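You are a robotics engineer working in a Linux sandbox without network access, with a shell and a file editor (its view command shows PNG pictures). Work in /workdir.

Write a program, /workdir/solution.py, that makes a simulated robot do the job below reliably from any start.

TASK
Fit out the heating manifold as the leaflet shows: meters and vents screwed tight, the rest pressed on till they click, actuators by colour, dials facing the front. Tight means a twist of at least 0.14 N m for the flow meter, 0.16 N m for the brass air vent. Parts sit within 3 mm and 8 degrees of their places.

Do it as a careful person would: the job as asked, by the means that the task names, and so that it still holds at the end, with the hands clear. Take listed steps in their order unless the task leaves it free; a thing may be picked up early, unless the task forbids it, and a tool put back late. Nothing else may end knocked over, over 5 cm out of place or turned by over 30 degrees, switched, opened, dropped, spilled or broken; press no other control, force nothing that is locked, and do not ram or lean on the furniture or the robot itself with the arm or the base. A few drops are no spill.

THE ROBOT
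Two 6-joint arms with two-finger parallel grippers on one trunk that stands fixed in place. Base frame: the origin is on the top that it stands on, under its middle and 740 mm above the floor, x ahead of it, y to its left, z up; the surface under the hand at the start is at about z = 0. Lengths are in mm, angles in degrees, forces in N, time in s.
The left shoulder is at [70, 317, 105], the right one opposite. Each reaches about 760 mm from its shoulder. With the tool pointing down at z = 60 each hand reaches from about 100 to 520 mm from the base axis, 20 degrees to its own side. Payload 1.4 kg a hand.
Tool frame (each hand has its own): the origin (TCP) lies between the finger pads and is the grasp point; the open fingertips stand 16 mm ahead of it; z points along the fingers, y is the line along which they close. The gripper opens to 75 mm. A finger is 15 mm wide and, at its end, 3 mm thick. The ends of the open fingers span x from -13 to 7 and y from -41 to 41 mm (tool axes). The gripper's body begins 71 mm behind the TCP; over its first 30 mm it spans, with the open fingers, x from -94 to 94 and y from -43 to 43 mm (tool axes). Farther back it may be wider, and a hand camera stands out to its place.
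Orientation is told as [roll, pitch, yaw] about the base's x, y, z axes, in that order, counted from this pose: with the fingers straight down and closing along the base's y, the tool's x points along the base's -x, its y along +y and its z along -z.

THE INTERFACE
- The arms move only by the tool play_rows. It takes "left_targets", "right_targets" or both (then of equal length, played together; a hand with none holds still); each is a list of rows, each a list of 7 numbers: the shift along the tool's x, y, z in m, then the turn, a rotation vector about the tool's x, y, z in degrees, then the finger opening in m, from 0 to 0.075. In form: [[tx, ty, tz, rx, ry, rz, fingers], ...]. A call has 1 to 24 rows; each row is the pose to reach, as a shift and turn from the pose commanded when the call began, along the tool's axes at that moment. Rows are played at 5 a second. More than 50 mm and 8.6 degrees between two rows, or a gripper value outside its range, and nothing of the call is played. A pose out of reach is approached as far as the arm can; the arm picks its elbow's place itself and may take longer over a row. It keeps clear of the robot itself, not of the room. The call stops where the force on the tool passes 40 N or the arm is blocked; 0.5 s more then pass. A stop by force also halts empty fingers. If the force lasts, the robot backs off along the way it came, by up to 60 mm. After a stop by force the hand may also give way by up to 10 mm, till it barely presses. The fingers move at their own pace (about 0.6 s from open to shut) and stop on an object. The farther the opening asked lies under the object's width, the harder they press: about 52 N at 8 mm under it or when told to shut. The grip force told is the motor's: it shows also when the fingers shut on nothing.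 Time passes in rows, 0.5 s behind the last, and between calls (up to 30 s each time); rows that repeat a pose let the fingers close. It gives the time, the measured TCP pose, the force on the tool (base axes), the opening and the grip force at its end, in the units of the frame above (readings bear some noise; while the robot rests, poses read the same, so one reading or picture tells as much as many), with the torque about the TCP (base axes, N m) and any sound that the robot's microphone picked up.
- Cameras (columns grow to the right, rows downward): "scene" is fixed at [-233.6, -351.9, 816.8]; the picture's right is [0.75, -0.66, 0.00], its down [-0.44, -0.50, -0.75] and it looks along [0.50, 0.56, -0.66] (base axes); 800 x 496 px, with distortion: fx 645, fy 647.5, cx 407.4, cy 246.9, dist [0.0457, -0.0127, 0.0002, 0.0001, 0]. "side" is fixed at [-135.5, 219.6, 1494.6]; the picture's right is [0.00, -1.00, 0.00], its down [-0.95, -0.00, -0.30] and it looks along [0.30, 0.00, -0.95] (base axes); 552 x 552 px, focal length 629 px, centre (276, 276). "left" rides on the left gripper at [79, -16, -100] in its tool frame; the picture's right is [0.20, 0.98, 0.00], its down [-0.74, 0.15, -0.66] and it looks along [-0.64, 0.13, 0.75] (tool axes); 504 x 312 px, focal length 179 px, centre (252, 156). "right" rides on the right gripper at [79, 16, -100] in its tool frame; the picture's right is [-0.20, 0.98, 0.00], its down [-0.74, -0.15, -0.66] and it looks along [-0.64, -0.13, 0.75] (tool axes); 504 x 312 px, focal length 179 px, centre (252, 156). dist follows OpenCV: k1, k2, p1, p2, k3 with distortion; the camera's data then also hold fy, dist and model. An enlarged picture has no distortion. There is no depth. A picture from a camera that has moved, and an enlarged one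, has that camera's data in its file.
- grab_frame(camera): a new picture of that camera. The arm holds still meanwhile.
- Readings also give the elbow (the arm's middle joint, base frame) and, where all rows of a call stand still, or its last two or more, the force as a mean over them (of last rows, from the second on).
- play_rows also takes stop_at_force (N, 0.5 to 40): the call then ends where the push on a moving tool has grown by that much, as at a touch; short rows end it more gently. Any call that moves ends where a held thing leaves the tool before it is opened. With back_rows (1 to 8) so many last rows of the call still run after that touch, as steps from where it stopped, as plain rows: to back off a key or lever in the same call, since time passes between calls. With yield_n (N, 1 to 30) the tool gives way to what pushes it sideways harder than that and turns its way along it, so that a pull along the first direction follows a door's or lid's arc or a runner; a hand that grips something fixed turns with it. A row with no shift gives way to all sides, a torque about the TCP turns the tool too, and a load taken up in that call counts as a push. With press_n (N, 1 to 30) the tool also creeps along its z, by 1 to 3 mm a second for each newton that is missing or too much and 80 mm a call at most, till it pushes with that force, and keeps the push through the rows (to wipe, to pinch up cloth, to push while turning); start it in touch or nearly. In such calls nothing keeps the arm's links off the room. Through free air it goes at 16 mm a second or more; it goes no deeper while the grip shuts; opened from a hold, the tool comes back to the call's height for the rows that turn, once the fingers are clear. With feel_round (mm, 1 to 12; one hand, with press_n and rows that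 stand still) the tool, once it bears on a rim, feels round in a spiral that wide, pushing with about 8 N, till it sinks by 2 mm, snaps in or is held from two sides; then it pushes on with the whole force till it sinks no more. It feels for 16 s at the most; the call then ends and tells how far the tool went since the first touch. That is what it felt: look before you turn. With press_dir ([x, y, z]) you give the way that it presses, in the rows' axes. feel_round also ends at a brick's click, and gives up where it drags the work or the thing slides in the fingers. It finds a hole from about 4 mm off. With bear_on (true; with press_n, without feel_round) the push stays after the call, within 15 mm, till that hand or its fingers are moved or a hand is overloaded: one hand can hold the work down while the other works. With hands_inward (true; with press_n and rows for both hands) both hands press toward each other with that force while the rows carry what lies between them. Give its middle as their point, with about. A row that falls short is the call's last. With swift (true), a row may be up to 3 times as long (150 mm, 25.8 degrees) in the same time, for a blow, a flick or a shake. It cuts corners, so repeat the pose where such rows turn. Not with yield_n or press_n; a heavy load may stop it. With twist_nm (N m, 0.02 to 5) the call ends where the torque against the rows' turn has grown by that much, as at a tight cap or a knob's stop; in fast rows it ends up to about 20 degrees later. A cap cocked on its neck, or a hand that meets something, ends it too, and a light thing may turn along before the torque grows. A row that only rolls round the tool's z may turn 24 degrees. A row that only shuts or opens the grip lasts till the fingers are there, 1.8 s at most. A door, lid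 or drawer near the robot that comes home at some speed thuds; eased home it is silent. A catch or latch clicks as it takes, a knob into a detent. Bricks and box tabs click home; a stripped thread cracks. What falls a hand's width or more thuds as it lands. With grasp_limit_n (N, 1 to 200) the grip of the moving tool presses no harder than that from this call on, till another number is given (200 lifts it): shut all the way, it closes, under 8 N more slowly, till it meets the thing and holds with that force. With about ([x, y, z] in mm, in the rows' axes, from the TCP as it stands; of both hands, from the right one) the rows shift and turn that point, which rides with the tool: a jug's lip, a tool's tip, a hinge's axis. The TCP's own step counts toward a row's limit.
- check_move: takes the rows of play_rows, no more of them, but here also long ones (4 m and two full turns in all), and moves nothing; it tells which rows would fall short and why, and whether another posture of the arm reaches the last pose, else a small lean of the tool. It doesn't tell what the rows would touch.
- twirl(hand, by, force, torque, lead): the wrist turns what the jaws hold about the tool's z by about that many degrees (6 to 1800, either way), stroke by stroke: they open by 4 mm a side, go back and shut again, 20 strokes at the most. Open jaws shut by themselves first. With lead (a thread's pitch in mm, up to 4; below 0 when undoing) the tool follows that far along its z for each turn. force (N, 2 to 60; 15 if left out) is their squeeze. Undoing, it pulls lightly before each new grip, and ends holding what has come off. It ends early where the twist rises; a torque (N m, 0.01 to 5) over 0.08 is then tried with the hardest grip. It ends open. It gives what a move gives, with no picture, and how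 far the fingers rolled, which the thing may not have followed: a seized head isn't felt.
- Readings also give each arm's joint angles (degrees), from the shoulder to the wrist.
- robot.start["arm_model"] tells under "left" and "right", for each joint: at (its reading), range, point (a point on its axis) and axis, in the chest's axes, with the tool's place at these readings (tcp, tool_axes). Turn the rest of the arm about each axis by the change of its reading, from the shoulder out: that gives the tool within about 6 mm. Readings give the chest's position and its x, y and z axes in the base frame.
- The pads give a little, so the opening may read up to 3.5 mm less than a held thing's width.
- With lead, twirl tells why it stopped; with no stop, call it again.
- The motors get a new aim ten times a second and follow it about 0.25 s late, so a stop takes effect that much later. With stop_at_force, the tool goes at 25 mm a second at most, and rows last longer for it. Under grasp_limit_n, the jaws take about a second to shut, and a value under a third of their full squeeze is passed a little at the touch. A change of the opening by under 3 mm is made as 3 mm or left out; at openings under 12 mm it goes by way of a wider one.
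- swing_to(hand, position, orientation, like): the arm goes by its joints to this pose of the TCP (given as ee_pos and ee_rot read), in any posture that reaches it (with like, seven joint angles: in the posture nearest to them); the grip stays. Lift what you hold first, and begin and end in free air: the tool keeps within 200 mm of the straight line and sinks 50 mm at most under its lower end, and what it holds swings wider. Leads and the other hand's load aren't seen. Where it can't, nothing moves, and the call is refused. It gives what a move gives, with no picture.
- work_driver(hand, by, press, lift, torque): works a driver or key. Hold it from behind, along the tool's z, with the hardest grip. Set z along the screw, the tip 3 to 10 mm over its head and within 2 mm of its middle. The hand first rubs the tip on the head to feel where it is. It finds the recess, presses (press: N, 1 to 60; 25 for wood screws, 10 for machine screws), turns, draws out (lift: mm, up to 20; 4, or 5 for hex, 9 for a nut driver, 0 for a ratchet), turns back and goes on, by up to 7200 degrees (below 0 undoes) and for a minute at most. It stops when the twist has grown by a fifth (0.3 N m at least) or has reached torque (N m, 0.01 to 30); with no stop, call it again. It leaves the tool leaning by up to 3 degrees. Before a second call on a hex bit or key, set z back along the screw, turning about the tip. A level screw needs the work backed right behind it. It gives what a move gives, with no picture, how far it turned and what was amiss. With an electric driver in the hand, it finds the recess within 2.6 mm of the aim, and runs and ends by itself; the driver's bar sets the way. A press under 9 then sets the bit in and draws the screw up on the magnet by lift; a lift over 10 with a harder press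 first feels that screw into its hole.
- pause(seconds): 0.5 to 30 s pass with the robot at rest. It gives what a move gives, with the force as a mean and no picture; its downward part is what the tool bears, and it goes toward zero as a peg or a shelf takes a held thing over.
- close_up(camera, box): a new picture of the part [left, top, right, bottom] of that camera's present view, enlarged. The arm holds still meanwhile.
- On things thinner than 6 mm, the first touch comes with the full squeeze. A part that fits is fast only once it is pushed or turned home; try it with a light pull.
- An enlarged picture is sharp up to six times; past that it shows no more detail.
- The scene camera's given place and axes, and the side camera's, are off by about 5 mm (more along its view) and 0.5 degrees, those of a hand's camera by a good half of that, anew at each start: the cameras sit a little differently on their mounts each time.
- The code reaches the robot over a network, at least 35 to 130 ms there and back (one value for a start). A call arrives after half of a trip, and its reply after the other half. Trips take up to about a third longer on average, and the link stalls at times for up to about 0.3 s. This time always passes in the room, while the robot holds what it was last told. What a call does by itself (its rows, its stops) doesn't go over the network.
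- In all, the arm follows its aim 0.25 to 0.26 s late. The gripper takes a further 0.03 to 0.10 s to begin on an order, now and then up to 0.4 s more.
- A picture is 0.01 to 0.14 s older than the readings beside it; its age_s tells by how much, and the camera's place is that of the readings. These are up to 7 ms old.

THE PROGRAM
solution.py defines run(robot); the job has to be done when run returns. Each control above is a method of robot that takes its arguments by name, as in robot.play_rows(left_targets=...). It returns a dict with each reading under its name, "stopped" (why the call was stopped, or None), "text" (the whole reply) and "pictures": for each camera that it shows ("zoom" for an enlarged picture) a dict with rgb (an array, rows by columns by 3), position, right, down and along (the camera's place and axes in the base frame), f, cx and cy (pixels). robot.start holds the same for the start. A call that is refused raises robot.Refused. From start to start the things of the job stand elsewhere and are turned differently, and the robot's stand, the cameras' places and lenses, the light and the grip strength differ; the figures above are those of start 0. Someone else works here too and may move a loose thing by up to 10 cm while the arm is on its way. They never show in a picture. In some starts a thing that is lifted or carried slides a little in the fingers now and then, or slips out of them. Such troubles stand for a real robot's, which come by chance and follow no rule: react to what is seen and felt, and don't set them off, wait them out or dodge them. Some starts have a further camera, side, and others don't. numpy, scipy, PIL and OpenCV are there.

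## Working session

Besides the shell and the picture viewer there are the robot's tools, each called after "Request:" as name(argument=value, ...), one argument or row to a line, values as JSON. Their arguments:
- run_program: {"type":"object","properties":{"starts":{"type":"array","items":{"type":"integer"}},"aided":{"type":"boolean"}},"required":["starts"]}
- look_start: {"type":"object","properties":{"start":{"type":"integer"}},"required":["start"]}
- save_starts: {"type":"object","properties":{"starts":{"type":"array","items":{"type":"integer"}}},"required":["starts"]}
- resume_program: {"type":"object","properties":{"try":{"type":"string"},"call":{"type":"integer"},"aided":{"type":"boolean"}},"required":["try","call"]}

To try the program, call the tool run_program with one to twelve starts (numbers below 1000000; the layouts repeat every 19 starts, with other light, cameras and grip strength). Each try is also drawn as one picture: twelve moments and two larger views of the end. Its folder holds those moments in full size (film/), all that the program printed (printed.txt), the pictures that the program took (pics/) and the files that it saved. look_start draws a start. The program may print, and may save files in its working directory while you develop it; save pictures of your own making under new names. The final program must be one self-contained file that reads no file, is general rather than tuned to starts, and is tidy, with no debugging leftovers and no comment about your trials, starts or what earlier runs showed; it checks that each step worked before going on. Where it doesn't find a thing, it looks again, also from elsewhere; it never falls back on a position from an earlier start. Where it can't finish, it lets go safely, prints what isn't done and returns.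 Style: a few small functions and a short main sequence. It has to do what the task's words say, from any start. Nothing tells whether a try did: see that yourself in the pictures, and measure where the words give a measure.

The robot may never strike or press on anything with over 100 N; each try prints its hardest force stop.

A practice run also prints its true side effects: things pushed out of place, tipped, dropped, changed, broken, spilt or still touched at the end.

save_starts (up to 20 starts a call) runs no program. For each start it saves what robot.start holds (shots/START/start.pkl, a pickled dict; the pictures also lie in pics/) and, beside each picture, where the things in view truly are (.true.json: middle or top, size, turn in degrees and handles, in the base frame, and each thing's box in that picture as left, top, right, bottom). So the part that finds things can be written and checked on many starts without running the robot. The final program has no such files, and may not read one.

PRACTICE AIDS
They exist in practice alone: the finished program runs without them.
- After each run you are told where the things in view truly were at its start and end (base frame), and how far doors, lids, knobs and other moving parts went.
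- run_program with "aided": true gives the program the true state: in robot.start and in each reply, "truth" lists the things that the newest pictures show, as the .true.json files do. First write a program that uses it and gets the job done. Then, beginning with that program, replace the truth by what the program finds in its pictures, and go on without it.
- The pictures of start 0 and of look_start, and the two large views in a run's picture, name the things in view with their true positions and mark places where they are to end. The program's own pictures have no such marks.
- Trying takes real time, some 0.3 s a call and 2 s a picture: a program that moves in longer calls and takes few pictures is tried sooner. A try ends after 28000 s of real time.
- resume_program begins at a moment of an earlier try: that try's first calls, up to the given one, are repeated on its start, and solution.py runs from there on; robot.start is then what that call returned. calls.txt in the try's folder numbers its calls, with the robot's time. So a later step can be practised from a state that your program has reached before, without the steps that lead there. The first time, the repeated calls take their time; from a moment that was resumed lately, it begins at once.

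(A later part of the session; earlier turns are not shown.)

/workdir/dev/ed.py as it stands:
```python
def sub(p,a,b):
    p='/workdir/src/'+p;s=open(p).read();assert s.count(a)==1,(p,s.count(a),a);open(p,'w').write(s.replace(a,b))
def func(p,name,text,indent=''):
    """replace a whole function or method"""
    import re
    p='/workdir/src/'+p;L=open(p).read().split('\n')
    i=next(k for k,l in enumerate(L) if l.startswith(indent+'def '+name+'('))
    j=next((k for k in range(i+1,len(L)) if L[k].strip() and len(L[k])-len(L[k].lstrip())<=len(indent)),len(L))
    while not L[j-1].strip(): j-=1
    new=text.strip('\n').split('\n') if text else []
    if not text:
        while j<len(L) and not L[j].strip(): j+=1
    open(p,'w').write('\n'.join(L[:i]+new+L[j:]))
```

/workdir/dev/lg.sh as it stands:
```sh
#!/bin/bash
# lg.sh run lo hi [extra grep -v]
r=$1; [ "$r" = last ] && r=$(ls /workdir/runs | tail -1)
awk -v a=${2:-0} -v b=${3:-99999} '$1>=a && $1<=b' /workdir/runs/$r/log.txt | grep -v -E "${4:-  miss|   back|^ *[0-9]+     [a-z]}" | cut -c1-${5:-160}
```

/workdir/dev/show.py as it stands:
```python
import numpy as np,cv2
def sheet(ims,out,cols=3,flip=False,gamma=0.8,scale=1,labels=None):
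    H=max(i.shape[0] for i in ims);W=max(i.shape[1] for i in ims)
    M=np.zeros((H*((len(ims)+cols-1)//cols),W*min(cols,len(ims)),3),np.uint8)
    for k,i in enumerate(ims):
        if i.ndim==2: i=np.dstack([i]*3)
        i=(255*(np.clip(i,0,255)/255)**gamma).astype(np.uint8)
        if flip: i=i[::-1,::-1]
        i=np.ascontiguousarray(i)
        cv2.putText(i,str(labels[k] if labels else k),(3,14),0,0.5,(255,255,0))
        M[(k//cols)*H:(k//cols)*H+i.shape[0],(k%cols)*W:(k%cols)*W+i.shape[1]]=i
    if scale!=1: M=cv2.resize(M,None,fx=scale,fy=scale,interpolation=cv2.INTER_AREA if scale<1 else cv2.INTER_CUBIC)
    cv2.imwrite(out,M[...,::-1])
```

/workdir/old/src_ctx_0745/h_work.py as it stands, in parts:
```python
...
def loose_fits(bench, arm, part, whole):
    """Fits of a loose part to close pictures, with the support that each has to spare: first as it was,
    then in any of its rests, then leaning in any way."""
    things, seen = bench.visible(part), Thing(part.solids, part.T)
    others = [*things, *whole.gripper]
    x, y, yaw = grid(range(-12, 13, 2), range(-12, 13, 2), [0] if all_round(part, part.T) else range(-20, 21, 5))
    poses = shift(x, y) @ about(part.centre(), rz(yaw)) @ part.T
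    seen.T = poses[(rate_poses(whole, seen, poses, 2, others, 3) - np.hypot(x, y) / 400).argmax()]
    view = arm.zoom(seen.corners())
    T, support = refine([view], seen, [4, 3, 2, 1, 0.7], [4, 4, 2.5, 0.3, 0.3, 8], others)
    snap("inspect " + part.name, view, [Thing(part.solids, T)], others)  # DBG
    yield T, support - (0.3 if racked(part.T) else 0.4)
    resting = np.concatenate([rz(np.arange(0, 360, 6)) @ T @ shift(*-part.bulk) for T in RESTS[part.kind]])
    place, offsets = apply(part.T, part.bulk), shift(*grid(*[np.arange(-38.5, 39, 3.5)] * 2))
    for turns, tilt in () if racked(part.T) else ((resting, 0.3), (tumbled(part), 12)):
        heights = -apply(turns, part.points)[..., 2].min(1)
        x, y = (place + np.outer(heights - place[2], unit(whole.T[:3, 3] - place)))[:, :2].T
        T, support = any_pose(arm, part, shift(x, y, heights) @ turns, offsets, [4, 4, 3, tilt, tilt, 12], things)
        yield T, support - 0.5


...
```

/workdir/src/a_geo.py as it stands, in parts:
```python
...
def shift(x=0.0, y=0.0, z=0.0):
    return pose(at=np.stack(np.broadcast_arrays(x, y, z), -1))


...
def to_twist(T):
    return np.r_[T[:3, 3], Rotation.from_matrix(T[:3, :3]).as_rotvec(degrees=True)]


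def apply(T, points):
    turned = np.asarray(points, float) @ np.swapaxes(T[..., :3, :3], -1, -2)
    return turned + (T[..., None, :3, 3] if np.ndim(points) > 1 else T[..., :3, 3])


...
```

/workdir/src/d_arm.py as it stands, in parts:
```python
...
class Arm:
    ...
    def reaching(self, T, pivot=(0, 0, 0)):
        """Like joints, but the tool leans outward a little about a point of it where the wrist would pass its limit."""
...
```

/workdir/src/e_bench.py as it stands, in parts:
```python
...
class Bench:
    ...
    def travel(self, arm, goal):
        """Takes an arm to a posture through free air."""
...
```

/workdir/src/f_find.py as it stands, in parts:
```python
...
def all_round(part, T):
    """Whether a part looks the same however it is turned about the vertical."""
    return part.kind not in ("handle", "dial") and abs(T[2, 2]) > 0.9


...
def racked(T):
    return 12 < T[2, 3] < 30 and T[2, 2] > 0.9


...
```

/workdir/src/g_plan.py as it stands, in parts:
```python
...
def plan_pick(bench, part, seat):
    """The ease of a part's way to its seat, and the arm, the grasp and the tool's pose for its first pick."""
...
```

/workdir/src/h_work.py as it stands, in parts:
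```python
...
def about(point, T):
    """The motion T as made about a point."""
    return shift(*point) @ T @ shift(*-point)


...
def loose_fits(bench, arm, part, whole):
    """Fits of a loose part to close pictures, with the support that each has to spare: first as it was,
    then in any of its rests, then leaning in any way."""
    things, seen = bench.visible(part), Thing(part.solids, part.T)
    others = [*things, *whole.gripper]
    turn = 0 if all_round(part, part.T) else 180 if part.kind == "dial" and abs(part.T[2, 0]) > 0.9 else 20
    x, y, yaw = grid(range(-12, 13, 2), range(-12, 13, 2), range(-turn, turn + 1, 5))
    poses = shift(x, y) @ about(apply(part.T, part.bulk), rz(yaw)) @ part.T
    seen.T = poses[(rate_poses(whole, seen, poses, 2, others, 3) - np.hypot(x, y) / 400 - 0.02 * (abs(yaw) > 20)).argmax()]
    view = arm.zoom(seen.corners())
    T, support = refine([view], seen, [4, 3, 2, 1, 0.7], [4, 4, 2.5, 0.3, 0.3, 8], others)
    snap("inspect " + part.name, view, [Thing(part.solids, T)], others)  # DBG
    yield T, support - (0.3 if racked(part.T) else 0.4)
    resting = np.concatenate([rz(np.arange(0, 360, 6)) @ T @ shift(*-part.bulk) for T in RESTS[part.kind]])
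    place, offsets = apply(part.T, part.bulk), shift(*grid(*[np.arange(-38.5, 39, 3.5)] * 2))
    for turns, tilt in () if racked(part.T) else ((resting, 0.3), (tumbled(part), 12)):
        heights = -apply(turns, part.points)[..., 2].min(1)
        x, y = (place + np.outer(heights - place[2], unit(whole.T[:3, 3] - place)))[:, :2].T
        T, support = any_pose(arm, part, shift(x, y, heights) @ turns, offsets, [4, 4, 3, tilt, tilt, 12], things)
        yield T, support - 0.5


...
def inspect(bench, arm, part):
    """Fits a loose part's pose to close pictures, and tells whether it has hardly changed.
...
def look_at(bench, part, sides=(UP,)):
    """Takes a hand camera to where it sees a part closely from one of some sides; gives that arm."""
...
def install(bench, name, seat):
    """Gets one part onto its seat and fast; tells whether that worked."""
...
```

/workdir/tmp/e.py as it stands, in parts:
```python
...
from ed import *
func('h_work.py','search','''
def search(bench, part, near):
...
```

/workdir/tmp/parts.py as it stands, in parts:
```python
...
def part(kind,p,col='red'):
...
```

Request:
run_program(
  starts=[206,207,208,209,210,211,212,213],
)

```text
start 206: the program ran to its end; ended at 2827 s after 1471 calls; force stops 0; side effects: none; picture: runs/070_start206/film.png
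truly, at the start (base frame, mm): flow meter middle [165.0, -481.0, 53.0], turned -112.0 degrees; flow meter middle [141.0, -542.0, 53.0], turned -112.0 degrees; flow meter middle [116.0, -603.0, 53.0], turned -112.0 degrees; flow meter middle [225.0, -505.0, 53.0], turned -112.0 degrees; red locking collar middle [446.0, -74.0, 11.0], turned -51.0 degrees; red locking collar middle [207.0, 138.0, 11.0], turned -172.0 degrees; red locking collar middle [225.0, -228.0, 11.0], turned 165.0 degrees; red locking collar middle [223.0, -33.0, 11.0], turned -163.0 degrees; brass air vent middle [200.0, -566.0, 52.0], turned -112.0 degrees; brass air vent middle [175.0, -627.0, 52.0], turned -112.0 degrees; green actuator middle [363.0, -7.0, 21.0], turned 175.0 degrees; yellow actuator middle [295.0, 136.0, 21.0], turned 38.0 degrees; purple actuator middle [562.0, -37.0, 26.0], turned -60.0 degrees; orange actuator middle [406.0, 117.0, 26.0], turned -75.0 degrees; red valve handle middle [537.0, 229.0, 9.0], turned -157.0 degrees; blue valve handle middle [119.0, -83.0, 9.0], turned -65.0 degrees
truly, at the end (base frame, mm): flow meter middle [285.0, -290.0, 121.0], turned -10.0 degrees; flow meter middle [285.0, -190.0, 121.0], turned 65.0 degrees; flow meter middle [285.0, -340.0, 121.0], turned 20.0 degrees; flow meter middle [285.0, -240.0, 121.0], turned 15.0 degrees; red locking collar middle [285.0, -240.0, 95.0], turned -84.0 degrees; red locking collar middle [285.0, -290.0, 95.0], turned 115.0 degrees; red locking collar middle [285.0, -340.0, 95.0], turned 26.0 degrees; red locking collar middle [285.0, -190.0, 95.0], turned 140.0 degrees; brass air vent middle [285.0, -406.0, 120.0], turned 20.0 degrees; brass air vent middle [375.0, -406.0, 160.0], turned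 21.0 degrees; green actuator middle [375.0, -190.0, 156.0], turned 97.0 degrees; yellow actuator middle [375.0, -240.0, 156.0], turned 166.0 degrees; purple actuator middle [375.0, -290.0, 156.0], turned -168.0 degrees; orange actuator middle [375.0, -340.0, 156.0], turned -163.0 degrees; red valve handle middle [285.0, -68.0, 104.0], turned 91.0 degrees; blue valve handle middle [375.0, -68.0, 144.0], turned 90.0 degrees
steps 18 [] calls 1471 MB 633 cpu 223 []

start 207: the program ran to its end; ended at 2942 s after 1503 calls; force stops 0; side effects: none; picture: runs/070_start207/film.png
truly, at the start (base frame, mm): flow meter middle [193.0, 87.0, 53.0], turned -118.0 degrees; flow meter middle [163.0, 29.0, 53.0], turned -118.0 degrees; flow meter middle [132.0, -30.0, 53.0], turned -118.0 degrees; flow meter middle [250.0, 57.0, 53.0], turned -118.0 degrees; red locking collar middle [115.0, 551.0, 11.0], turned -114.0 degrees; red locking collar middle [299.0, 813.0, 11.0], turned -179.0 degrees; red locking collar middle [142.0, 266.0, 11.0], turned 98.0 degrees; red locking collar middle [583.0, 592.0, 11.0], turned 161.0 degrees; brass air vent middle [219.0, -1.0, 52.0], turned -118.0 degrees; brass air vent middle [188.0, -59.0, 52.0], turned -118.0 degrees; green actuator middle [298.0, 512.0, 26.0], turned -123.0 degrees; yellow actuator middle [276.0, 651.0, 21.0], turned 14.0 degrees; purple actuator middle [486.0, 487.0, 21.0], turned -86.0 degrees; orange actuator middle [403.0, 568.0, 26.0], turned -105.0 degrees; red valve handle middle [216.0, 742.0, 9.0], turned -22.0 degrees; blue valve handle middle [442.0, 736.0, 9.0], turned 115.0 degrees
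truly, at the end (base frame, mm): flow meter middle [285.0, 310.0, 121.0], turned -89.0 degrees; flow meter middle [285.0, 260.0, 121.0], turned -98.0 degrees; flow meter middle [285.0, 210.0, 121.0], turned -103.0 degrees; flow meter middle [285.0, 160.0, 121.0], turned 5.0 degrees; red locking collar middle [285.0, 310.0, 95.0], turned -144.0 degrees; red locking collar middle [285.0, 260.0, 95.0], turned -45.0 degrees; red locking collar middle [285.0, 210.0, 95.0], turned -148.0 degrees; red locking collar middle [285.0, 160.0, 95.0], turned 119.0 degrees; brass air vent middle [285.0, 94.0, 120.0], turned -144.0 degrees; brass air vent middle [375.0, 94.0, 160.0], turned -113.0 degrees; green actuator middle [375.0, 310.0, 156.0], turned 144.0 degrees; yellow actuator middle [375.0, 260.0, 156.0], turned 128.0 degrees; purple actuator middle [375.0, 210.0, 156.0], turned 121.0 degrees; orange actuator middle [375.0, 160.0, 156.0], turned -167.0 degrees; red valve handle middle [285.0, 432.0, 104.0], turned 90.0 degrees; blue valve handle middle [375.0, 432.0, 144.0], turned 89.0 degrees
steps 18 [] calls 1503 MB 636 cpu 238 ['506 the collar is not where it was', '1260 the red handle has turned in ']

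start 208: the program ran to its end; ended at 3266 s after 1671 calls; force stops 0; side effects: none; picture: runs/070_start208/film.png
truly, at the start (base frame, mm): flow meter middle [203.0, -217.0, 53.0], turned -84.0 degrees; flow meter middle [210.0, -283.0, 53.0], turned -84.0 degrees; flow meter middle [217.0, -349.0, 53.0], turned -84.0 degrees; flow meter middle [266.0, -211.0, 53.0], turned -84.0 degrees; red locking collar middle [614.0, 434.0, 11.0], turned 164.0 degrees; red locking collar middle [328.0, 365.0, 11.0], turned -67.0 degrees; red locking collar middle [185.0, 322.0, 11.0], turned 118.0 degrees; red locking collar middle [336.0, 294.0, 11.0], turned 173.0 degrees; brass air vent middle [273.0, -276.0, 52.0], turned -84.0 degrees; brass air vent middle [280.0, -342.0, 52.0], turned -84.0 degrees; green actuator middle [417.0, 257.0, 26.0], turned -101.0 degrees; yellow actuator middle [297.0, 528.0, 21.0], turned 61.0 degrees; purple actuator middle [452.0, 324.0, 26.0], turned -110.0 degrees; orange actuator middle [258.0, 344.0, 26.0], turned -63.0 degrees; blue valve handle middle [566.0, 342.0, 9.0], turned 44.0 degrees; dial thermometer middle [417.0, -207.0, 7.0], turned 0.0 degrees
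truly, at the end (base frame, mm): flow meter middle [285.0, 60.0, 121.0], turned -74.0 degrees; flow meter middle [285.0, -40.0, 121.0], turned 50.0 degrees; flow meter middle [285.0, 10.0, 121.0], turned 60.0 degrees; flow meter middle [285.0, 110.0, 121.0], turned -27.0 degrees; red locking collar middle [285.0, -40.0, 95.0], turned 28.0 degrees; red locking collar middle [285.0, 110.0, 95.0], turned -66.0 degrees; red locking collar middle [285.0, 60.0, 95.0], turned 106.0 degrees; red locking collar middle [285.0, 10.0, 95.0], turned -141.0 degrees; brass air vent middle [375.0, -106.0, 160.0], turned 4.0 degrees; brass air vent middle [285.0, -106.0, 120.0], turned 18.0 degrees; green actuator middle [375.0, 110.0, 156.0], turned -73.0 degrees; yellow actuator middle [375.0, 60.0, 156.0], turned 111.0 degrees; purple actuator middle [375.0, 10.0, 156.0], turned -153.0 degrees; orange actuator middle [375.0, -40.0, 156.0], turned 177.0 degrees; red valve handle middle [285.0, 232.0, 104.0], turned 90.0 degrees; blue valve handle middle [375.0, 232.0, 144.0], turned 91.0 degrees
steps 18 ['17 FAILED'] calls 1671 MB 633 cpu 382 ['994 the green is not where it was', '1290 the fingers missed the blue h']

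start 209: the program ran to its end; ended at 3022 s after 1639 calls; force stops 0; side effects: none; picture: runs/070_start209/film.png
truly, at the start (base frame, mm): flow meter middle [274.0, -5.0, 53.0], turned -79.0 degrees; flow meter middle [287.0, -70.0, 53.0], turned -79.0 degrees; flow meter middle [299.0, -134.0, 53.0], turned -79.0 degrees; flow meter middle [336.0, 7.0, 53.0], turned -79.0 degrees; red locking collar middle [272.0, 581.0, 11.0], turned 39.0 degrees; red locking collar middle [69.0, 483.0, 11.0], turned -146.0 degrees; red locking collar middle [278.0, 741.0, 11.0], turned 90.0 degrees; red locking collar middle [521.0, 413.0, 11.0], turned 2.0 degrees; brass air vent middle [349.0, -57.0, 52.0], turned -79.0 degrees; brass air vent middle [362.0, -122.0, 52.0], turned -79.0 degrees; green actuator middle [354.0, 503.0, 26.0], turned -101.0 degrees; yellow actuator middle [382.0, 718.0, 21.0], turned 117.0 degrees; purple actuator middle [436.0, 539.0, 26.0], turned -75.0 degrees; orange actuator middle [365.0, 592.0, 26.0], turned -108.0 degrees; red valve handle middle [143.0, 505.0, 9.0], turned -176.0 degrees; blue valve handle middle [621.0, 540.0, 9.0], turned 140.0 degrees
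truly, at the end (base frame, mm): flow meter middle [285.0, 210.0, 121.0], turned -29.0 degrees; flow meter middle [285.0, 260.0, 121.0], turned -29.0 degrees; flow meter middle [285.0, 310.0, 121.0], turned 46.0 degrees; flow meter middle [285.0, 160.0, 121.0], turned -41.0 degrees; red locking collar middle [285.0, 260.0, 95.0], turned -21.0 degrees; red locking collar middle [285.0, 310.0, 95.0], turned -160.0 degrees; red locking collar middle [285.0, 210.0, 95.0], turned 1.0 degrees; red locking collar middle [285.0, 160.0, 95.0], turned -100.0 degrees; brass air vent middle [375.0, 94.0, 160.0], turned -54.0 degrees; brass air vent middle [285.0, 94.0, 120.0], turned 36.0 degrees; green actuator middle [375.0, 310.0, 156.0], turned -21.0 degrees; yellow actuator middle [375.0, 260.0, 156.0], turned -26.0 degrees; purple actuator middle [375.0, 210.0, 156.0], turned -118.0 degrees; orange actuator middle [375.0, 160.0, 156.0], turned 162.0 degrees; red valve handle middle [285.0, 432.0, 104.0], turned 89.0 degrees; blue valve handle middle [375.0, 432.0, 144.0], turned 89.0 degrees
steps 18 [] calls 1639 MB 592 cpu 217 ['970 a pose is out of reach', '1501 stopped in row 5 (left hand):', '1603 the dial does not face the fr']

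start 210: the program ran to its end; ended at 3388 s after 1846 calls; force stops 1, the hardest at 40 N; side effects: none; picture: runs/070_start210/film.png
truly, at the start (base frame, mm): flow meter middle [313.0, 130.0, 53.0], turned -107.0 degrees; flow meter middle [294.0, 67.0, 53.0], turned -107.0 degrees; flow meter middle [274.0, 4.0, 53.0], turned -107.0 degrees; flow meter middle [374.0, 111.0, 53.0], turned -107.0 degrees; red locking collar middle [296.0, 691.0, 11.0], turned -148.0 degrees; red locking collar middle [125.0, 426.0, 11.0], turned 54.0 degrees; red locking collar middle [226.0, 485.0, 11.0], turned -59.0 degrees; red locking collar middle [186.0, 767.0, 11.0], turned -169.0 degrees; brass air vent middle [355.0, 48.0, 52.0], turned -107.0 degrees; brass air vent middle [336.0, -15.0, 52.0], turned -107.0 degrees; green actuator middle [322.0, 517.0, 26.0], turned -56.0 degrees; yellow actuator middle [384.0, 804.0, 21.0], turned -3.0 degrees; purple actuator middle [445.0, 557.0, 21.0], turned 51.0 degrees; orange actuator middle [448.0, 659.0, 26.0], turned -78.0 degrees; red valve handle middle [536.0, 404.0, 9.0], turned -78.0 degrees; blue valve handle middle [87.0, 620.0, 9.0], turned -126.0 degrees
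truly, at the end (base frame, mm): flow meter middle [285.0, 260.0, 121.0], turned -8.0 degrees; flow meter middle [285.0, 410.0, 121.0], turned -10.0 degrees; flow meter middle [285.0, 360.0, 121.0], turned -43.0 degrees; flow meter middle [285.0, 310.0, 121.0], turned -40.0 degrees; red locking collar middle [285.0, 360.0, 95.0], turned 138.0 degrees; red locking collar middle [285.0, 410.0, 95.0], turned 145.0 degrees; red locking collar middle [285.0, 260.0, 95.0], turned -105.0 degrees; red locking collar middle [285.0, 310.0, 95.0], turned 103.0 degrees; brass air vent middle [285.0, 194.0, 120.0], turned -70.0 degrees; brass air vent middle [375.0, 194.0, 160.0], turned -51.0 degrees; green actuator middle [375.0, 410.0, 156.0], turned 63.0 degrees; yellow actuator middle [375.0, 360.0, 156.0], turned 142.0 degrees; purple actuator middle [375.0, 310.0, 156.0], turned -123.0 degrees; orange actuator middle [375.0, 260.0, 156.0], turned -169.0 degrees; red valve handle middle [285.0, 532.0, 104.0], turned 90.0 degrees; blue valve handle middle [375.0, 532.0, 144.0], turned 90.0 degrees
steps 18 [] calls 1846 MB 598 cpu 237 ['1228 the blue handle does not go o', '1311 the blue handle does not go o', '1526 the fingers missed the dial', '1674 stopped in row 5 (left hand):']

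start 211: the program ran to its end; ended at 2845 s after 1501 calls; force stops 1, the hardest at 40 N; side effects: none; picture: runs/070_start211/film.png
truly, at the start (base frame, mm): flow meter middle [267.0, -2.0, 53.0], turned -87.0 degrees; flow meter middle [270.0, -68.0, 53.0], turned -87.0 degrees; flow meter middle [273.0, -134.0, 53.0], turned -87.0 degrees; flow meter middle [331.0, 1.0, 53.0], turned -87.0 degrees; red locking collar middle [112.0, 721.0, 11.0], turned 6.0 degrees; red locking collar middle [460.0, 513.0, 11.0], turned 157.0 degrees; red locking collar middle [540.0, 390.0, 11.0], turned -53.0 degrees; red locking collar middle [169.0, 267.0, 11.0], turned 124.0 degrees; brass air vent middle [334.0, -65.0, 52.0], turned -87.0 degrees; brass air vent middle [337.0, -131.0, 52.0], turned -87.0 degrees; green actuator middle [338.0, 468.0, 26.0], turned -96.0 degrees; yellow actuator middle [400.0, 788.0, 21.0], turned 91.0 degrees; purple actuator middle [442.0, 584.0, 26.0], turned -65.0 degrees; orange actuator middle [287.0, 580.0, 21.0], turned 52.0 degrees; red valve handle middle [524.0, 642.0, 9.0], turned 151.0 degrees; blue valve handle middle [450.0, 387.0, 9.0], turned -95.0 degrees
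truly, at the end (base frame, mm): flow meter middle [285.0, 210.0, 121.0], turned 2.0 degrees; flow meter middle [285.0, 260.0, 121.0], turned 22.0 degrees; flow meter middle [285.0, 310.0, 121.0], turned 3.0 degrees; flow meter middle [285.0, 160.0, 121.0], turned -23.0 degrees; red locking collar middle [285.0, 310.0, 95.0], turned 111.0 degrees; red locking collar middle [285.0, 260.0, 95.0], turned -37.0 degrees; red locking collar middle [285.0, 210.0, 95.0], turned -51.0 degrees; red locking collar middle [285.0, 160.0, 95.0], turned 37.0 degrees; brass air vent middle [375.0, 94.0, 160.0], turned -22.0 degrees; brass air vent middle [285.0, 94.0, 120.0], turned -26.0 degrees; green actuator middle [375.0, 310.0, 156.0], turned -49.0 degrees; yellow actuator middle [375.0, 260.0, 156.0], turned 98.0 degrees; purple actuator middle [375.0, 210.0, 156.0], turned -157.0 degrees; orange actuator middle [375.0, 160.0, 156.0], turned 98.0 degrees; red valve handle middle [285.0, 432.0, 104.0], turned 90.0 degrees; blue valve handle middle [375.0, 432.0, 144.0], turned 89.0 degrees
steps 18 [] calls 1501 MB 611 cpu 217 ['1382 stopped in row 6 (left hand):']

start 212: the program ran to its end; ended at 3483 s after 1720 calls; force stops 0; side effects: none; picture: runs/070_start212/film.png
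truly, at the start (base frame, mm): flow meter middle [265.0, -436.0, 53.0], turned -100.0 degrees; flow meter middle [254.0, -501.0, 53.0], turned -100.0 degrees; flow meter middle [243.0, -566.0, 53.0], turned -100.0 degrees; flow meter middle [328.0, -446.0, 53.0], turned -100.0 degrees; red locking collar middle [190.0, 170.0, 11.0], turned -164.0 degrees; red locking collar middle [430.0, 252.0, 11.0], turned -125.0 degrees; red locking collar middle [251.0, 337.0, 11.0], turned 164.0 degrees; red locking collar middle [181.0, -12.0, 11.0], turned 35.0 degrees; brass air vent middle [317.0, -512.0, 52.0], turned -100.0 degrees; brass air vent middle [306.0, -577.0, 52.0], turned -100.0 degrees; green actuator middle [271.0, 113.0, 26.0], turned -61.0 degrees; yellow actuator middle [323.0, 283.0, 21.0], turned -17.0 degrees; purple actuator middle [478.0, 60.0, 26.0], turned -101.0 degrees; orange actuator middle [508.0, 201.0, 26.0], turned -52.0 degrees; red valve handle middle [156.0, 352.0, 9.0], turned 105.0 degrees; blue valve handle middle [545.0, -119.0, 9.0], turned 20.0 degrees
truly, at the end (base frame, mm): flow meter middle [285.0, -140.0, 121.0], turned 4.0 degrees; flow meter middle [285.0, -90.0, 121.0], turned 76.0 degrees; flow meter middle [285.0, -190.0, 121.0], turned 32.0 degrees; flow meter middle [285.0, -240.0, 121.0], turned -117.0 degrees; red locking collar middle [285.0, -140.0, 95.0], turned 158.0 degrees; red locking collar middle [285.0, -240.0, 95.0], turned 132.0 degrees; red locking collar middle [285.0, -90.0, 95.0], turned -5.0 degrees; red locking collar middle [285.0, -190.0, 95.0], turned -132.0 degrees; brass air vent middle [285.0, -306.0, 120.0], turned 23.0 degrees; brass air vent middle [375.0, -306.0, 160.0], turned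 36.0 degrees; green actuator middle [375.0, -90.0, 156.0], turned -107.0 degrees; yellow actuator middle [375.0, -140.0, 156.0], turned 112.0 degrees; purple actuator middle [375.0, -190.0, 156.0], turned -115.0 degrees; orange actuator middle [375.0, -240.0, 156.0], turned -7.0 degrees; red valve handle middle [285.0, 32.0, 104.0], turned 91.0 degrees; blue valve handle middle [375.0, 32.0, 144.0], turned 90.0 degrees
steps 18 [] calls 1720 MB 779 cpu 306 ['1335 the dial is not where it was', '1592 a pose is out of reach']

start 213: the program ran to its end; ended at 3284 s after 1718 calls; force stops 0; side effects: none; picture: runs/070_start213/film.png
truly, at the start (base frame, mm): flow meter middle [271.0, -240.0, 53.0], turned -96.0 degrees; flow meter middle [264.0, -305.0, 53.0], turned -96.0 degrees; flow meter middle [257.0, -371.0, 53.0], turned -96.0 degrees; flow meter middle [334.0, -246.0, 53.0], turned -96.0 degrees; red locking collar middle [103.0, 119.0, 11.0], turned -7.0 degrees; red locking collar middle [122.0, 372.0, 11.0], turned 120.0 degrees; red locking collar middle [446.0, 363.0, 11.0], turned 126.0 degrees; red locking collar middle [676.0, 324.0, 11.0], turned 119.0 degrees; brass air vent middle [328.0, -312.0, 52.0], turned -96.0 degrees; brass air vent middle [321.0, -377.0, 52.0], turned -96.0 degrees; green actuator middle [353.0, 279.0, 26.0], turned -112.0 degrees; yellow actuator middle [374.0, 435.0, 21.0], turned -69.0 degrees; purple actuator middle [464.0, 293.0, 21.0], turned -12.0 degrees; orange actuator middle [338.0, 365.0, 26.0], turned -88.0 degrees; red valve handle middle [484.0, 67.0, 9.0], turned -25.0 degrees; blue valve handle middle [454.0, 230.0, 9.0], turned 3.0 degrees
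truly, at the end (base frame, mm): flow meter middle [285.0, 10.0, 121.0], turned -38.0 degrees; flow meter middle [285.0, -40.0, 121.0], turned -28.0 degrees; flow meter middle [285.0, -90.0, 121.0], turned 76.0 degrees; flow meter middle [285.0, 60.0, 121.0], turned 22.0 degrees; red locking collar middle [285.0, 10.0, 95.0], turned -153.0 degrees; red locking collar middle [285.0, -90.0, 95.0], turned 145.0 degrees; red locking collar middle [285.0, 60.0, 95.0], turned -101.0 degrees; red locking collar middle [285.0, -40.0, 95.0], turned -78.0 degrees; brass air vent middle [375.0, -156.0, 160.0], turned -102.0 degrees; brass air vent middle [285.0, -156.0, 120.0], turned 4.0 degrees; green actuator middle [375.0, 60.0, 156.0], turned 158.0 degrees; yellow actuator middle [375.0, 10.0, 156.0], turned 128.0 degrees; purple actuator middle [375.0, -40.0, 156.0], turned 116.0 degrees; orange actuator middle [375.0, -90.0, 156.0], turned -149.0 degrees; red valve handle middle [285.0, 182.0, 104.0], turned 91.0 degrees; blue valve handle middle [375.0, 182.0, 144.0], turned 92.0 degrees
steps 18 [] calls 1718 MB 606 cpu 280 ['1501 the dial is not where it was']
```

```bash
cd /workdir; grep -n "== dial" runs/070_start208/log.txt; tail -n 60 runs/070_start208/log.txt | grep -v -E "miss|   at" | cut -c1-170; grep -h "found\|calib" runs/070_start208/log.txt | head -16 | cut -c1-100
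```

```text
1063:1448 == dial
1120:1548 == dial
1581   inspect dial 0.07 0.45 [ -9.6 -18.9  -0.7] [  0.1   0.  -81.8]
1581  pick dial [ 242.4 -388.7    5.3] 5.02 right 55
1585   inspect dial 0.42 0.71 [-21.3  19.5   1.3] [  -0.    -0.  -134.1]
1585  pick dial [ 221.1 -369.2    6.5] 0.69 right 35
1585  drag 0.95
1589   inspect dial 0.19 0.49 [ 17.  -19.8  -0. ] [ -0.    0.  116.2]
1589  pick dial [ 238.1 -389.     6.5] 7.42 right 51
1593   inspect dial 0.15 0.51 [12.3  6.8 -0.5] [ 0.  -0.  51.5]
1593  pick dial [ 250.5 -382.2    6. ] 7.05 right 61
1597   inspect dial 0.18 0.71 [ 1.3 12.9 -0.2] [ 0.  -0.  50.4]
1597  pick dial [ 251.7 -369.3    5.7] -102.50 right 16
1597  drag -0.14
1601   inspect dial 0.06 0.44 [-10.  -19.4  -0.7] [  0.1   0.  -88.6]
1601  pick dial [ 241.7 -388.8    5. ] 2.27 right 55
1601  drag 0.61
1605   inspect dial 0.42 0.73 [-20.5  19.2   1.7] [  -0.    -0.  -129.5]
1605  pick dial [ 221.2 -369.5    6.7] 1.03 right 35
1605  drag 1.33
1609   inspect dial 0.20 0.49 [ 17.  -19.4   0.2] [ -0.   0. 117.]
1609  pick dial [ 238.3 -388.9    6.9] 6.84 right 51
1613   inspect dial 0.18 0.67 [13.7 19.6 -0.6] [ 0.  -0.  99.2]
1613  pick dial [ 252.  -369.3    6.3] -102.50 right 16
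1613  drag 0.32
1617   inspect dial 0.08 0.46 [ -9.4 -19.3  -1.1] [  0.1   0.  -83.1]
1617  pick dial [ 242.6 -388.6    5.2] 4.24 right 55
1621   inspect dial 0.45 0.70 [-21.2  19.2   1.5] [  -0.   -0. -133.]
1621  pick dial [ 221.4 -369.4    6.6] 0.92 right 35
1621  drag 1.21
1625   inspect dial 0.22 0.50 [  7.8 -18.   -0.1] [-0.   0.  82.7]
1625  pick dial [ 229.2 -387.5    6.6] 3.33 right 45
1625  drag 0.80
1629   inspect dial 0.39 0.70 [-7.5 18.2  0.3] [ -0.   -0.  -82.8]
1629  pick dial [ 221.7 -369.3    6.8] 0.95 right 35
1629  drag 1.18
1633   inspect dial 0.21 0.49 [ 16.4 -19.6  -0.3] [ -0.    0.  117.1]
1633  pick dial [ 238.1 -388.9    6.6] 6.79 right 51
1637   inspect dial 0.18 0.68 [13.9 19.4 -0.6] [ 0.  -0.  99.9]
1637  pick dial [ 252.  -369.5    6. ] -102.50 right 16
1637  drag -0.07
1641   inspect dial 0.16 0.71 [-3.9  4.2 -0.2] [ 0.  -0.  20.1]
1641  pick dial [ 248.1 -365.3    5.7] 3.94 right 31
1641  drag -0.44
1645   inspect dial 0.15 0.49 [-26.2  -9.7  -0.5] [ -0.  -0. 144.]
1645  pick dial [ 221.8 -375.     5.2] -102.50 right 16
1645  drag 1.20
1649   inspect dial 0.50 0.79 [-0.3  6.4  1.3] [  0.1  -0.  -21.2]
1649  pick dial [ 221.5 -368.5    6.5] 0.13 right 35
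1649  drag 0.21
1653   inspect dial 0.20 0.47 [ 16.  -21.1   0. ] [ -0.    0.  116.2]
1653  pick dial [ 237.5 -389.6    6.5] 7.45 right 51
1657   inspect dial 0.22 0.71 [14.1 20.8 -0.6] [  0.   -0.  104.2]
1657  pick dial [ 251.6 -368.8    5.9] -102.50 right 16
1657  drag -0.00
1661   inspect dial 0.10 0.45 [ -9.5 -19.9  -1. ] [  0.1   0.  -88.3]
1661  pick dial [ 242.1 -388.7    4.9] 3.63 right 55
1661  drag 0.81
1665   inspect dial 0.42 0.69 [-21.1  19.3   1.5] [  -0.    -0.  -131.8]
1665  pick dial [ 221.  -369.4    6.4] 0.79 right 35
1665  drag 1.05
1669   inspect dial 0.21 0.49 [  8.2 -18.2   0.1] [-0.   0.  82.1]
 118   found purple actuator [462. 344.  28.] 551.13
 118   found collar [345. 314.  10.] 495.73
 118   found collar [626. 454.  11.] 490.35
 118   found red handle [161. 448.   8.] 469.46
 118   found collar [194. 344.  10.] 445.73
 118   found orange actuator [267. 366.  26.] 419.11
 118   found green actuator [427. 276.  26.] 369.03
 118   found blue handle [578. 362.   9.] 344.23
 118   found collar [338. 386.  11.] 334.25
 118   found yellow actuator [308. 551.  21.] 328.00
 118   found dial [ 425. -187.    7.] 241.69
 118   found dial [ 221. -370.    7.] 124.21
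1021   found purple actuator [463. 344.  26.] 519.27
1021   found orange actuator [266. 366.  26.] 414.16
1021   found blue handle [577. 363.   9.] 413.19
1021   found green actuator [478. 263.  27.] 366.39
```

```bash
cd /workdir; dev/lg.sh 070_start208 1548 1582 | cut -c1-150; cat dev/snaps.py | head -20; python dev/snaps.py 070_start208 '*dial*' 1548 1602 4
```

```text
1548   check dial 0.53 [ 0.7 -0.3  0.5  0.  -0.3  0. ] thought 0.58 print 5.53 eye [-67. -12. 204.]
1548 == dial
1548  pick dial [ 221.4 -370.4    7. ] 2.45 right 35
1548  drag 2.49
1553   inspect dial 0.27 0.50 [  7.1 -17.4  -0.3] [-0.   0.  81.3]
1553  pick dial [ 228.5 -387.7    6.7] 2.81 right 45
1553  drag 1.37
1557   inspect dial 0.15 0.43 [23.2 11.9 -0.1] [  0.   0. 115.]
1557  pick dial [ 251.7 -375.8    6.7] -102.50 right 16
1557  drag 0.31
1561   inspect dial 0.14 0.58 [ 0.   5.5 -1.2] [ 0.1 -0.  17.8]
1561  pick dial [ 251.7 -370.3    5.4] -102.50 right 16
1561  drag -0.52
1565   inspect dial 0.18 0.71 [-2.   5.  -0.4] [ 0.1 -0.  20.7]
1565  pick dial [ 249.7 -365.3    5.1] 2.03 right 30
1565  drag -0.78
1569   inspect dial 0.42 0.74 [-28.4  -4.1   1.5] [  0.    0.  125.8]
1569  pick dial [ 221.3 -369.4    6.5] 0.90 right 35
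1569  drag 1.19
1573   inspect dial 0.19 0.47 [ 16.7 -19.7   0.2] [ -0.    0.  116.8]
1573  pick dial [ 238.  -389.1    6.7] 7.08 right 51
1577   inspect dial 0.16 0.63 [14.  19.3 -0.7] [ 0.  -0.  99.1]
1577  pick dial [ 252.  -369.8    6. ] -102.50 right 16
1577  drag 0.13
1581   inspect dial 0.07 0.45 [ -9.6 -18.9  -0.7] [  0.1   0.  -81.8]
1581  pick dial [ 242.4 -388.7    5.3] 5.02 right 55
"""snaps.py run pattern [lo hi] [cols] : contact sheet -> tmp/s.png"""
import sys,glob,os,cv2
sys.path.insert(0,'/workdir/dev')
from show import sheet
run,pat=sys.argv[1:3];lo,hi=(map(int,sys.argv[3:5]) if len(sys.argv)>4 else (0,99999));cols=int(sys.argv[5]) if len(sys.argv)>5 else 3
F=[f for f in sorted(glob.glob(f'/workdir/runs/{run}/snaps/*{pat}*jpg')) if lo<=int(os.path.basename(f)[:4])<=hi][:cols*4]
sheet([cv2.imread(f)[...,::-1] for f in F],'/workdir/tmp/s.png',cols,labels=[os.path.basename(f)[:-4] for f in F],gamma=0.7,scale=min(1,3/cols)*0.9)
```

View /workdir/tmp/s.png

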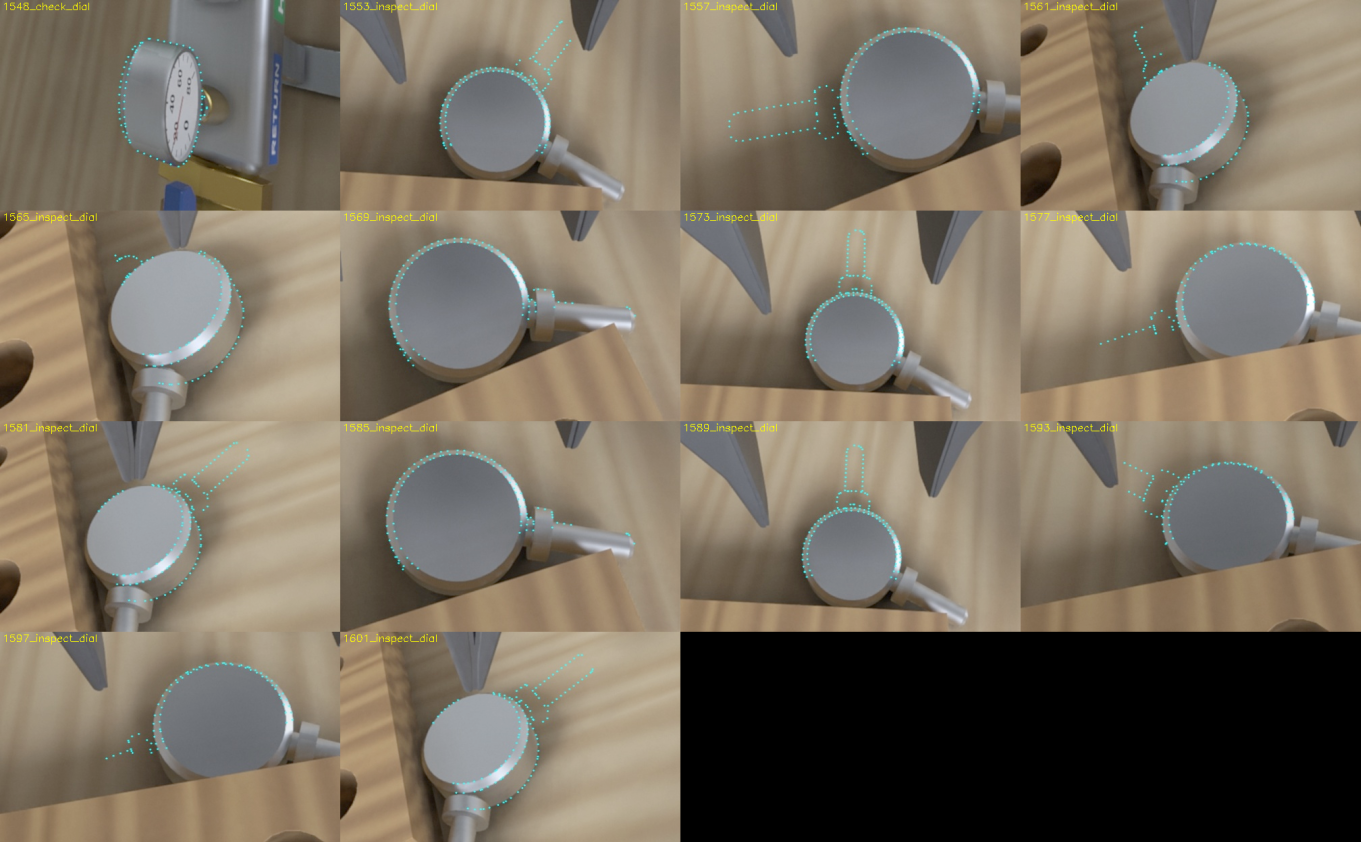

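```bash
cd /workdir; cat dev/dbg.py | head -90; sed -n 95,194p src/c_sight.py
```

```text
"""development logging; the final build has none of it"""
import sys,pickle,time,os
import numpy as np,cv2
np.set_printoptions(precision=1,suppress=True,linewidth=220)
STATE=dict(calls=0,t=0,file=None,n=0)
def log(*a):
    text=' '.join(f'{x:.2f}' if isinstance(x,(float,np.floating)) else str(x) for x in a)
    if STATE['file']: STATE['file'].write(f"{STATE['calls']:4d} {text}\n");STATE['file'].flush()
    elif STATE.get('loud',True): print(text)
def snap(name,view,things,others=()):
    if not STATE['file']: return
    from c_sight import outline,apply
    im=view.rgb.copy()
    for t in things:
        P,N,E=outline(t,view.T[:3,3],2,[o for o in [*things,*others,*view.gripper] if o is not t])
        for u in view.project(apply(t.T,P)):
            if abs(u).max()<2000: cv2.circle(im,tuple(((u-0.5)*16).astype(int).tolist()),12,(0,255,255),-1,cv2.LINE_AA,4)
    os.makedirs('snaps',exist_ok=True);cv2.imwrite(f"snaps/{STATE['calls']:04d}_{name.replace(' ','_')}.jpg",im[::-1,::-1,::-1])
    if name.startswith('any'):
        import copy;v=copy.copy(view);v.smooth=None;v.toned={};pickle.dump((v,[t.T for t in things]),open(f"snaps/{STATE['calls']:04d}.pkl",'wb'))
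def keep(name,bench,views=False):
    if not STATE['file']: return
    import copy
    b=copy.copy(bench);b.time=STATE['t'];b.robot=None;b.arms=[copy.copy(a) for a in bench.arms]
    for a in b.arms: a.robot=None;a.reply={k:v for k,v in a.reply.items() if k!='pictures'}
    b.views=[copy.copy(v) for v in bench.views] if views else []
    for v in b.views: v.smooth=None;v.toned={}
    os.makedirs('states',exist_ok=True);pickle.dump(b,open(f"states/{STATE['calls']:04d}_{name.replace(' ','_')}.pkl",'wb'))
class Spy:
    def __init__(s,r,calls=0):
        s.r=r;s.start=r.start;s.Refused=r.Refused;STATE['file']=open('log.txt','w');STATE['calls']=calls
    def __getattr__(s,n):
        f=getattr(s.r,n)
        def g(**k):
            key=next((x for x in k if x.endswith('_targets')),None);cut=None
            if STATE.get('armed') and STATE.get('carrying') and key and len(k[key])>=9:
                cut=int(STATE['rng'].integers(2,min(11,len(k[key])-3)));STATE['armed']-=1
                k[key]=[list(row[:6])+[row[6] if i<cut else min(0.075,STATE['carrying']/1000+0.008)] for i,row in enumerate(k[key][:cut+2])]
            try:
                r=f(**k)
                if cut: r['stopped']=f'stopped in row {cut}: the held thing left the tool (injected)'
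            except s.Refused as e:
                log('!! refused',n,str(e)[:200]);raise
            STATE['calls']+=1;STATE['t']=r.get('time',STATE['t'])
            said=[l for l in r['text'].split('\n') if 'heard' in l or 'stopped' in l or 'out of reach' in l]
            if said: log('  !',n,' | '.join(said)[:260])
            if r.get('truth'): STATE['truth']=r['truth']
            return r
        return g
def truth(arm,part,tag='',point=None):
    """aided runs: where the newest picture's things of this kind truly are"""
    import re
    if 'truth' not in STATE: return
    word={'dial':'gauge|dial|thermo'}.get(part.kind,part.kind)
    T=[t for t in STATE.get('truth',[]) if re.search(word,t['name'])]
    log('  TRUTH',tag,[{k:x for k,x in t.items() if k not in('box','name','handles')} for t in T] or [t['name'] for t in STATE.get('truth',[])],'mine',part.centre())
def silhouette(solid, eye, step):
    """Points along a solid's outline, and their outward normals."""
    front, back = (faces @ np.r_[eye, 1] > 0 for faces in solid.edge_faces)
    a, b = (solid.points[ends[front != back]] for ends in solid.edge_ends)
    lengths = norm(np.cross(b - a, unit(a - eye)), axis=1)
    marks = np.arange(step / 2, lengths.sum(), step)
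    k = np.searchsorted(np.cumsum(lengths), marks)
    points = b[k] + (a - b)[k] * ((np.cumsum(lengths)[k] - marks) / lengths[k])[:, None]
    normals = unit(np.cross((b - a)[k], points - eye))
    return points, normals * np.sign(((points - solid.middle) * normals).sum(1))[:, None]


def outline(thing, eye, step, others=()):
    """A thing's visible edges, in its own frame: points, normals and the change of tone across them."""
    solids = [s for s in thing.solids if s.paint != "steel"]
    pieces = [silhouette(s, apply(inv(thing.T), eye), step) for s in solids]
    points, normals = (np.vstack(column) for column in zip(*pieces))
    owner = np.repeat(solids, [len(p) for p, _ in pieces])
    scene = [thing, *others]
    inner, _ = cast(scene, eye, apply(thing.T, points - 0.15 * normals))
    outer, depth = cast(scene, eye, apply(thing.T, points + 0.7 * normals))
    _, cover = cast(others, eye, apply(thing.T, points + 2 * normals))
    contrast = np.array([TONES[a.paint] - TONES[b.paint if b else "table"] for a, b in zip(owner, outer)])
    mirrors = np.array([solid.paint == "mirror" for solid in owner])
    keep = (inner == owner) & (contrast.any(1) | mirrors) & (cover > norm(apply(thing.T, points) - eye, axis=1) + 3)
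    return points[keep], normals[keep], (unit(contrast) * np.where(mirrors, 0.4, 1)[:, None])[keep]


def along_contrast(change, contrast):
    """How much of a change of tone is the expected one; as far as that is unsure, any change counts."""
    return (change * contrast).sum(-1) + (1 - norm(contrast, axis=-1)) * norm(change, axis=-1)


def edge_offsets(view, pixels, across, contrast, reach):
    """How far along `across` the picture's edge lies from each pixel, and how strong it is."""
    steps = np.arange(-reach - 1.5, reach + 1.6, 0.5)
    line = pixels[:, None] + across[:, None] * steps[:, None]
    profile = sum(sample(view.smooth, line + across[:, None, ::-1] * (k, -k)) for k in (-1.5, 0, 1.5)) / 3
    a, b, steps = profile[:, :-4], profile[:, 4:], steps[2:-2]
    change = (a - b) / ((a + b) / 2 + 12 + 0.15 * (a + b).mean(-1, keepdims=True))
    strength = along_contrast(change - 0.65 * change.mean(-1, keepdims=True), contrast[:, None])
    peak = (strength * np.exp(-0.5 * (steps / reach) ** 2))[:, 1:-1].argmax(1) + 1
    before, best, after = (strength[np.arange(len(peak)), peak + k] for k in (-1, 0, 1))
    fine = 0.5 * (before - after) / np.minimum(before - 2 * best + after, -1e-6)
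    return steps[peak] + 0.5 * np.clip(fine, -1, 1), np.maximum(best, 0)


def rate_poses(view, thing, poses, blur, others=(), step=4):
    """How well each of some poses near the thing's own puts its outline on the picture's edges."""
    points, normals, contrast = outline(thing, view.T[:3, 3], step, others)
    if len(points) < 5:
        return np.zeros(len(poses))
    spread = normals * blur / view.f * norm(apply(thing.T, points) - view.T[:3, 3], axis=1, keepdims=True)
    image, scores = view.tones(blur), []
    for batch in np.array_split(inv(view.T) @ poses, len(poses) // 300 + 1):
        inner, outer = (view.pixels((points + k * spread) @ batch[:, :3, :3].transpose(0, 2, 1) + batch[:, None, :3, 3])
                        for k in (-1, 1))
        change = along_contrast(sample(image, inner) - sample(image, outer), contrast)
        scores.append((np.tanh(change / 0.3) * view.shows(inner)).mean(1))
    return np.concatenate(scores)


def edge_terms(view, T, edges, reach):
    """For the edge points in a view: slope by the pose, offset, trust and tolerance (pixels)."""
    to_camera = inv(view.T) @ T
    seen = view.shows(view.pixels(apply(to_camera, edges[0])))
    if seen.sum() < 5:
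        return np.zeros((0, 9))
    points, normals, contrast = (column[seen] for column in edges)
    pixels = view.pixels(apply(to_camera, points))
    across = (view.pixels(apply(to_camera, points + 0.1 * normals)) - pixels) / 0.1
    gain = norm(across, axis=1, keepdims=True)
    reach = max(1.5, reach * np.median(gain))
    offset, strength = edge_offsets(view, pixels, across / gain, contrast, reach)
    slope = np.c_[normals, np.radians(np.cross(points, normals))] * gain
    return np.c_[slope, offset, np.clip(strength / 0.08, 0, 1), np.full(len(offset), max(0.7, reach / 4))]


def refine(views, thing, reaches, spread, others=(), axes=np.eye(4), step=2):
    """Moves a thing's outline onto the edges in the views, seeking ever less far (reaches, mm).

    spread is how far the thing may be off along and about the axes. Gives its pose and the share of
    its outline that lies on an edge.
    """
    turn = axes[:3, :3].T @ thing.T[:3, :3]
    loose = np.block([[turn, np.radians(turn @ np.cross(np.eye(3), thing.middle).T)], [0 * turn, turn]])
    fitted, prior = Thing(thing.solids, thing.T), loose.T @ np.diag(1.0 / np.square(spread)) @ loose
    for reach in reaches:
        eyes = {tuple(view.T[:3, 3]) for view in views}
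        edges = {eye: outline(fitted, np.array(eye), step, others) for eye in eyes}
        terms = np.vstack([edge_terms(view, fitted.T, edges[tuple(view.T[:3, 3])], reach) for view in views])
        if len(terms) < 12:
            return thing.T, 0.0
        slope, (offset, trust, tolerance) = terms[:, :6], terms[:, 6:].T
        back, move = to_twist(inv(fitted.T) @ thing.T), np.zeros(6)
        for power in (0.3, 1, 1, 1, 1, 1):
            weight = 0.1 * trust / tolerance ** 2 / (1 + ((offset - slope @ move) / tolerance) ** 2) ** power
            move = np.linalg.solve(slope.T @ (slope * weight[:, None]) + prior, slope.T @ (weight * offset) + prior @ back)
        fitted.T = fitted.T @ from_twist(move)
    return fitted.T, np.mean((abs(offset - slope @ move) < 1.5) & (trust > 0.6))
```

```bash
cd /workdir; python - <<'E'
import glob,re,numpy as np
R=[]
for f in sorted(glob.glob('runs/0[5-7]*/log.txt')):
    if f[5:8]<'056': continue
    prev=''
    for l in open(f):
        m=re.match(r'\s*(\d+)\s+inspect dial (\S+) (\S+) \[(.*?)\] \[(.*?)\]',l)
        if m and 'inspect dial' not in prev:
            r=np.array(m[5].split(),float);R.append((float(m[2])+0.4,np.linalg.norm(r),f[5:17],m[1]))
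        prev=l
s=np.array([r[0] for r in R]);t=np.array([r[1] for r in R])
bins=np.arange(0,1.01,.1)
print(np.histogram(s[t<13],bins)[0]);print(np.histogram(s[t>=13],bins)[0])
print([(r[2],r[3],round(r[0],2),round(r[1])) for r in R if r[1]>=13 and r[0]>0.4 and '208' not in r[2]])
E
grep -n "RESTS" -A8 src/b_shape.py | head -40; grep -n "def has_room" -A8 src/*.py
```

```text
[ 10  10  11   8  14  17  50  59 101  14]
[54  9  8  7  4 15 10  8 11  3]
[('056_start52/', '222', 0.77, 17), ('057_start53/', '1719', 0.91, 26), ('057_start54/', '1462', 0.7, 18), ('057_start54/', '1466', 0.87, 24), ('057_start56/', '1528', 0.78, 20), ('057_start79/', '1305', 0.73, 26), ('057_start79/', '1435', 0.84, 20), ('057_start79/', '1441', 0.86, 20), ('061_start110', '1639', 0.88, 134), ('061_start110', '1671', 0.75, 27), ('062_start13/', '1963', 0.59, 16), ('062_start2/l', '1351', 0.57, 13), ('065_start3/l', '660', 0.91, 77), ('065_start6/l', '755', 0.71, 15), ('065_start6/l', '759', 0.66, 18), ('065_start6/l', '897', 0.83, 173), ('065_start7/l', '755', 0.76, 20), ('070_start206', '1408', 0.77, 14), ('070_start210', '1585', 0.82, 20), ('070_start212', '1581', 0.67, 45)]
src/f_find.py:91:def has_room(part, T, others):
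src/f_find.py-92-    return clearance(others, balls_at(shift(z=10 * racked(T)) @ T, part.balls)[None])[0] > -7
src/f_find.py-93-
src/f_find.py-94-
src/f_find.py-95-def fit_at(views, part, rest, mark, place, others):
src/f_find.py-96-    """The best pose of a part that rests with a mark near a place, and how well the views bear it out."""
src/f_find.py-97-    trial, tries = Thing(part.solids), []
src/f_find.py-98-    x, y = grid(*[range(-15, 16, 3)] * 2)
src/f_find.py-99-    for yaw in [0] if all_round(part, rest) else range(0, 360, 20):
```

```bash
cd /workdir; python - <<'E'
import sys;sys.path[:0]=['dev']
from ed import *
sub('h_work.py','''    turn = 0 if all_round(part, part.T) else 180 if part.kind == "dial" and abs(part.T[2, 0]) > 0.9 else 20
''','''    turn = 0 if all_round(part, part.T) else 20
''')
sub('h_work.py''',''' - np.hypot(x, y) / 400 - 0.02 * (abs(yaw) > 20)).argmax()]''',''' - np.hypot(x, y) / 400).argmax()]''')
sub('h_work.py','''    yield T, support - (0.3 if racked(part.T) else 0.4)
''','''    fits_any_turn = part.kind == "dial" and abs(T[2, 0]) > 0.9
    yield T, support - (0.3 if racked(T) else 0.65 if fits_any_turn else 0.4)
''')
E
cat > dev/cfg.py <<'E'
import glob,os
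states=glob.glob('/workdir/runs/070_start208/states/*dial*');steps=[17];halt=False
def exp(b,S):
    p=[p for p in b.parts if p.name=='dial' and not p.fitted][0]
    T0=p.T.copy()
    for yaw in (80,-60,180,120,30):
        p.T=about(apply(T0,p.bulk),rz(yaw))@T0
        try:
            ease,arm,g,T=plan_pick(b,p,S[17][1])
            if ease>0: b.travel(arm,arm.reaching(T@shift(z=-45)))
            else: arm=look_at(b,p)
            inspect(b,arm,p)
        except Setback as e: log('!!',e)
        log('RESULT',yaw,to_twist(inv(T0)@p.T))
    p.T=T0
    print(install(b,*S[17]))
E
```

```text
(no output)
```

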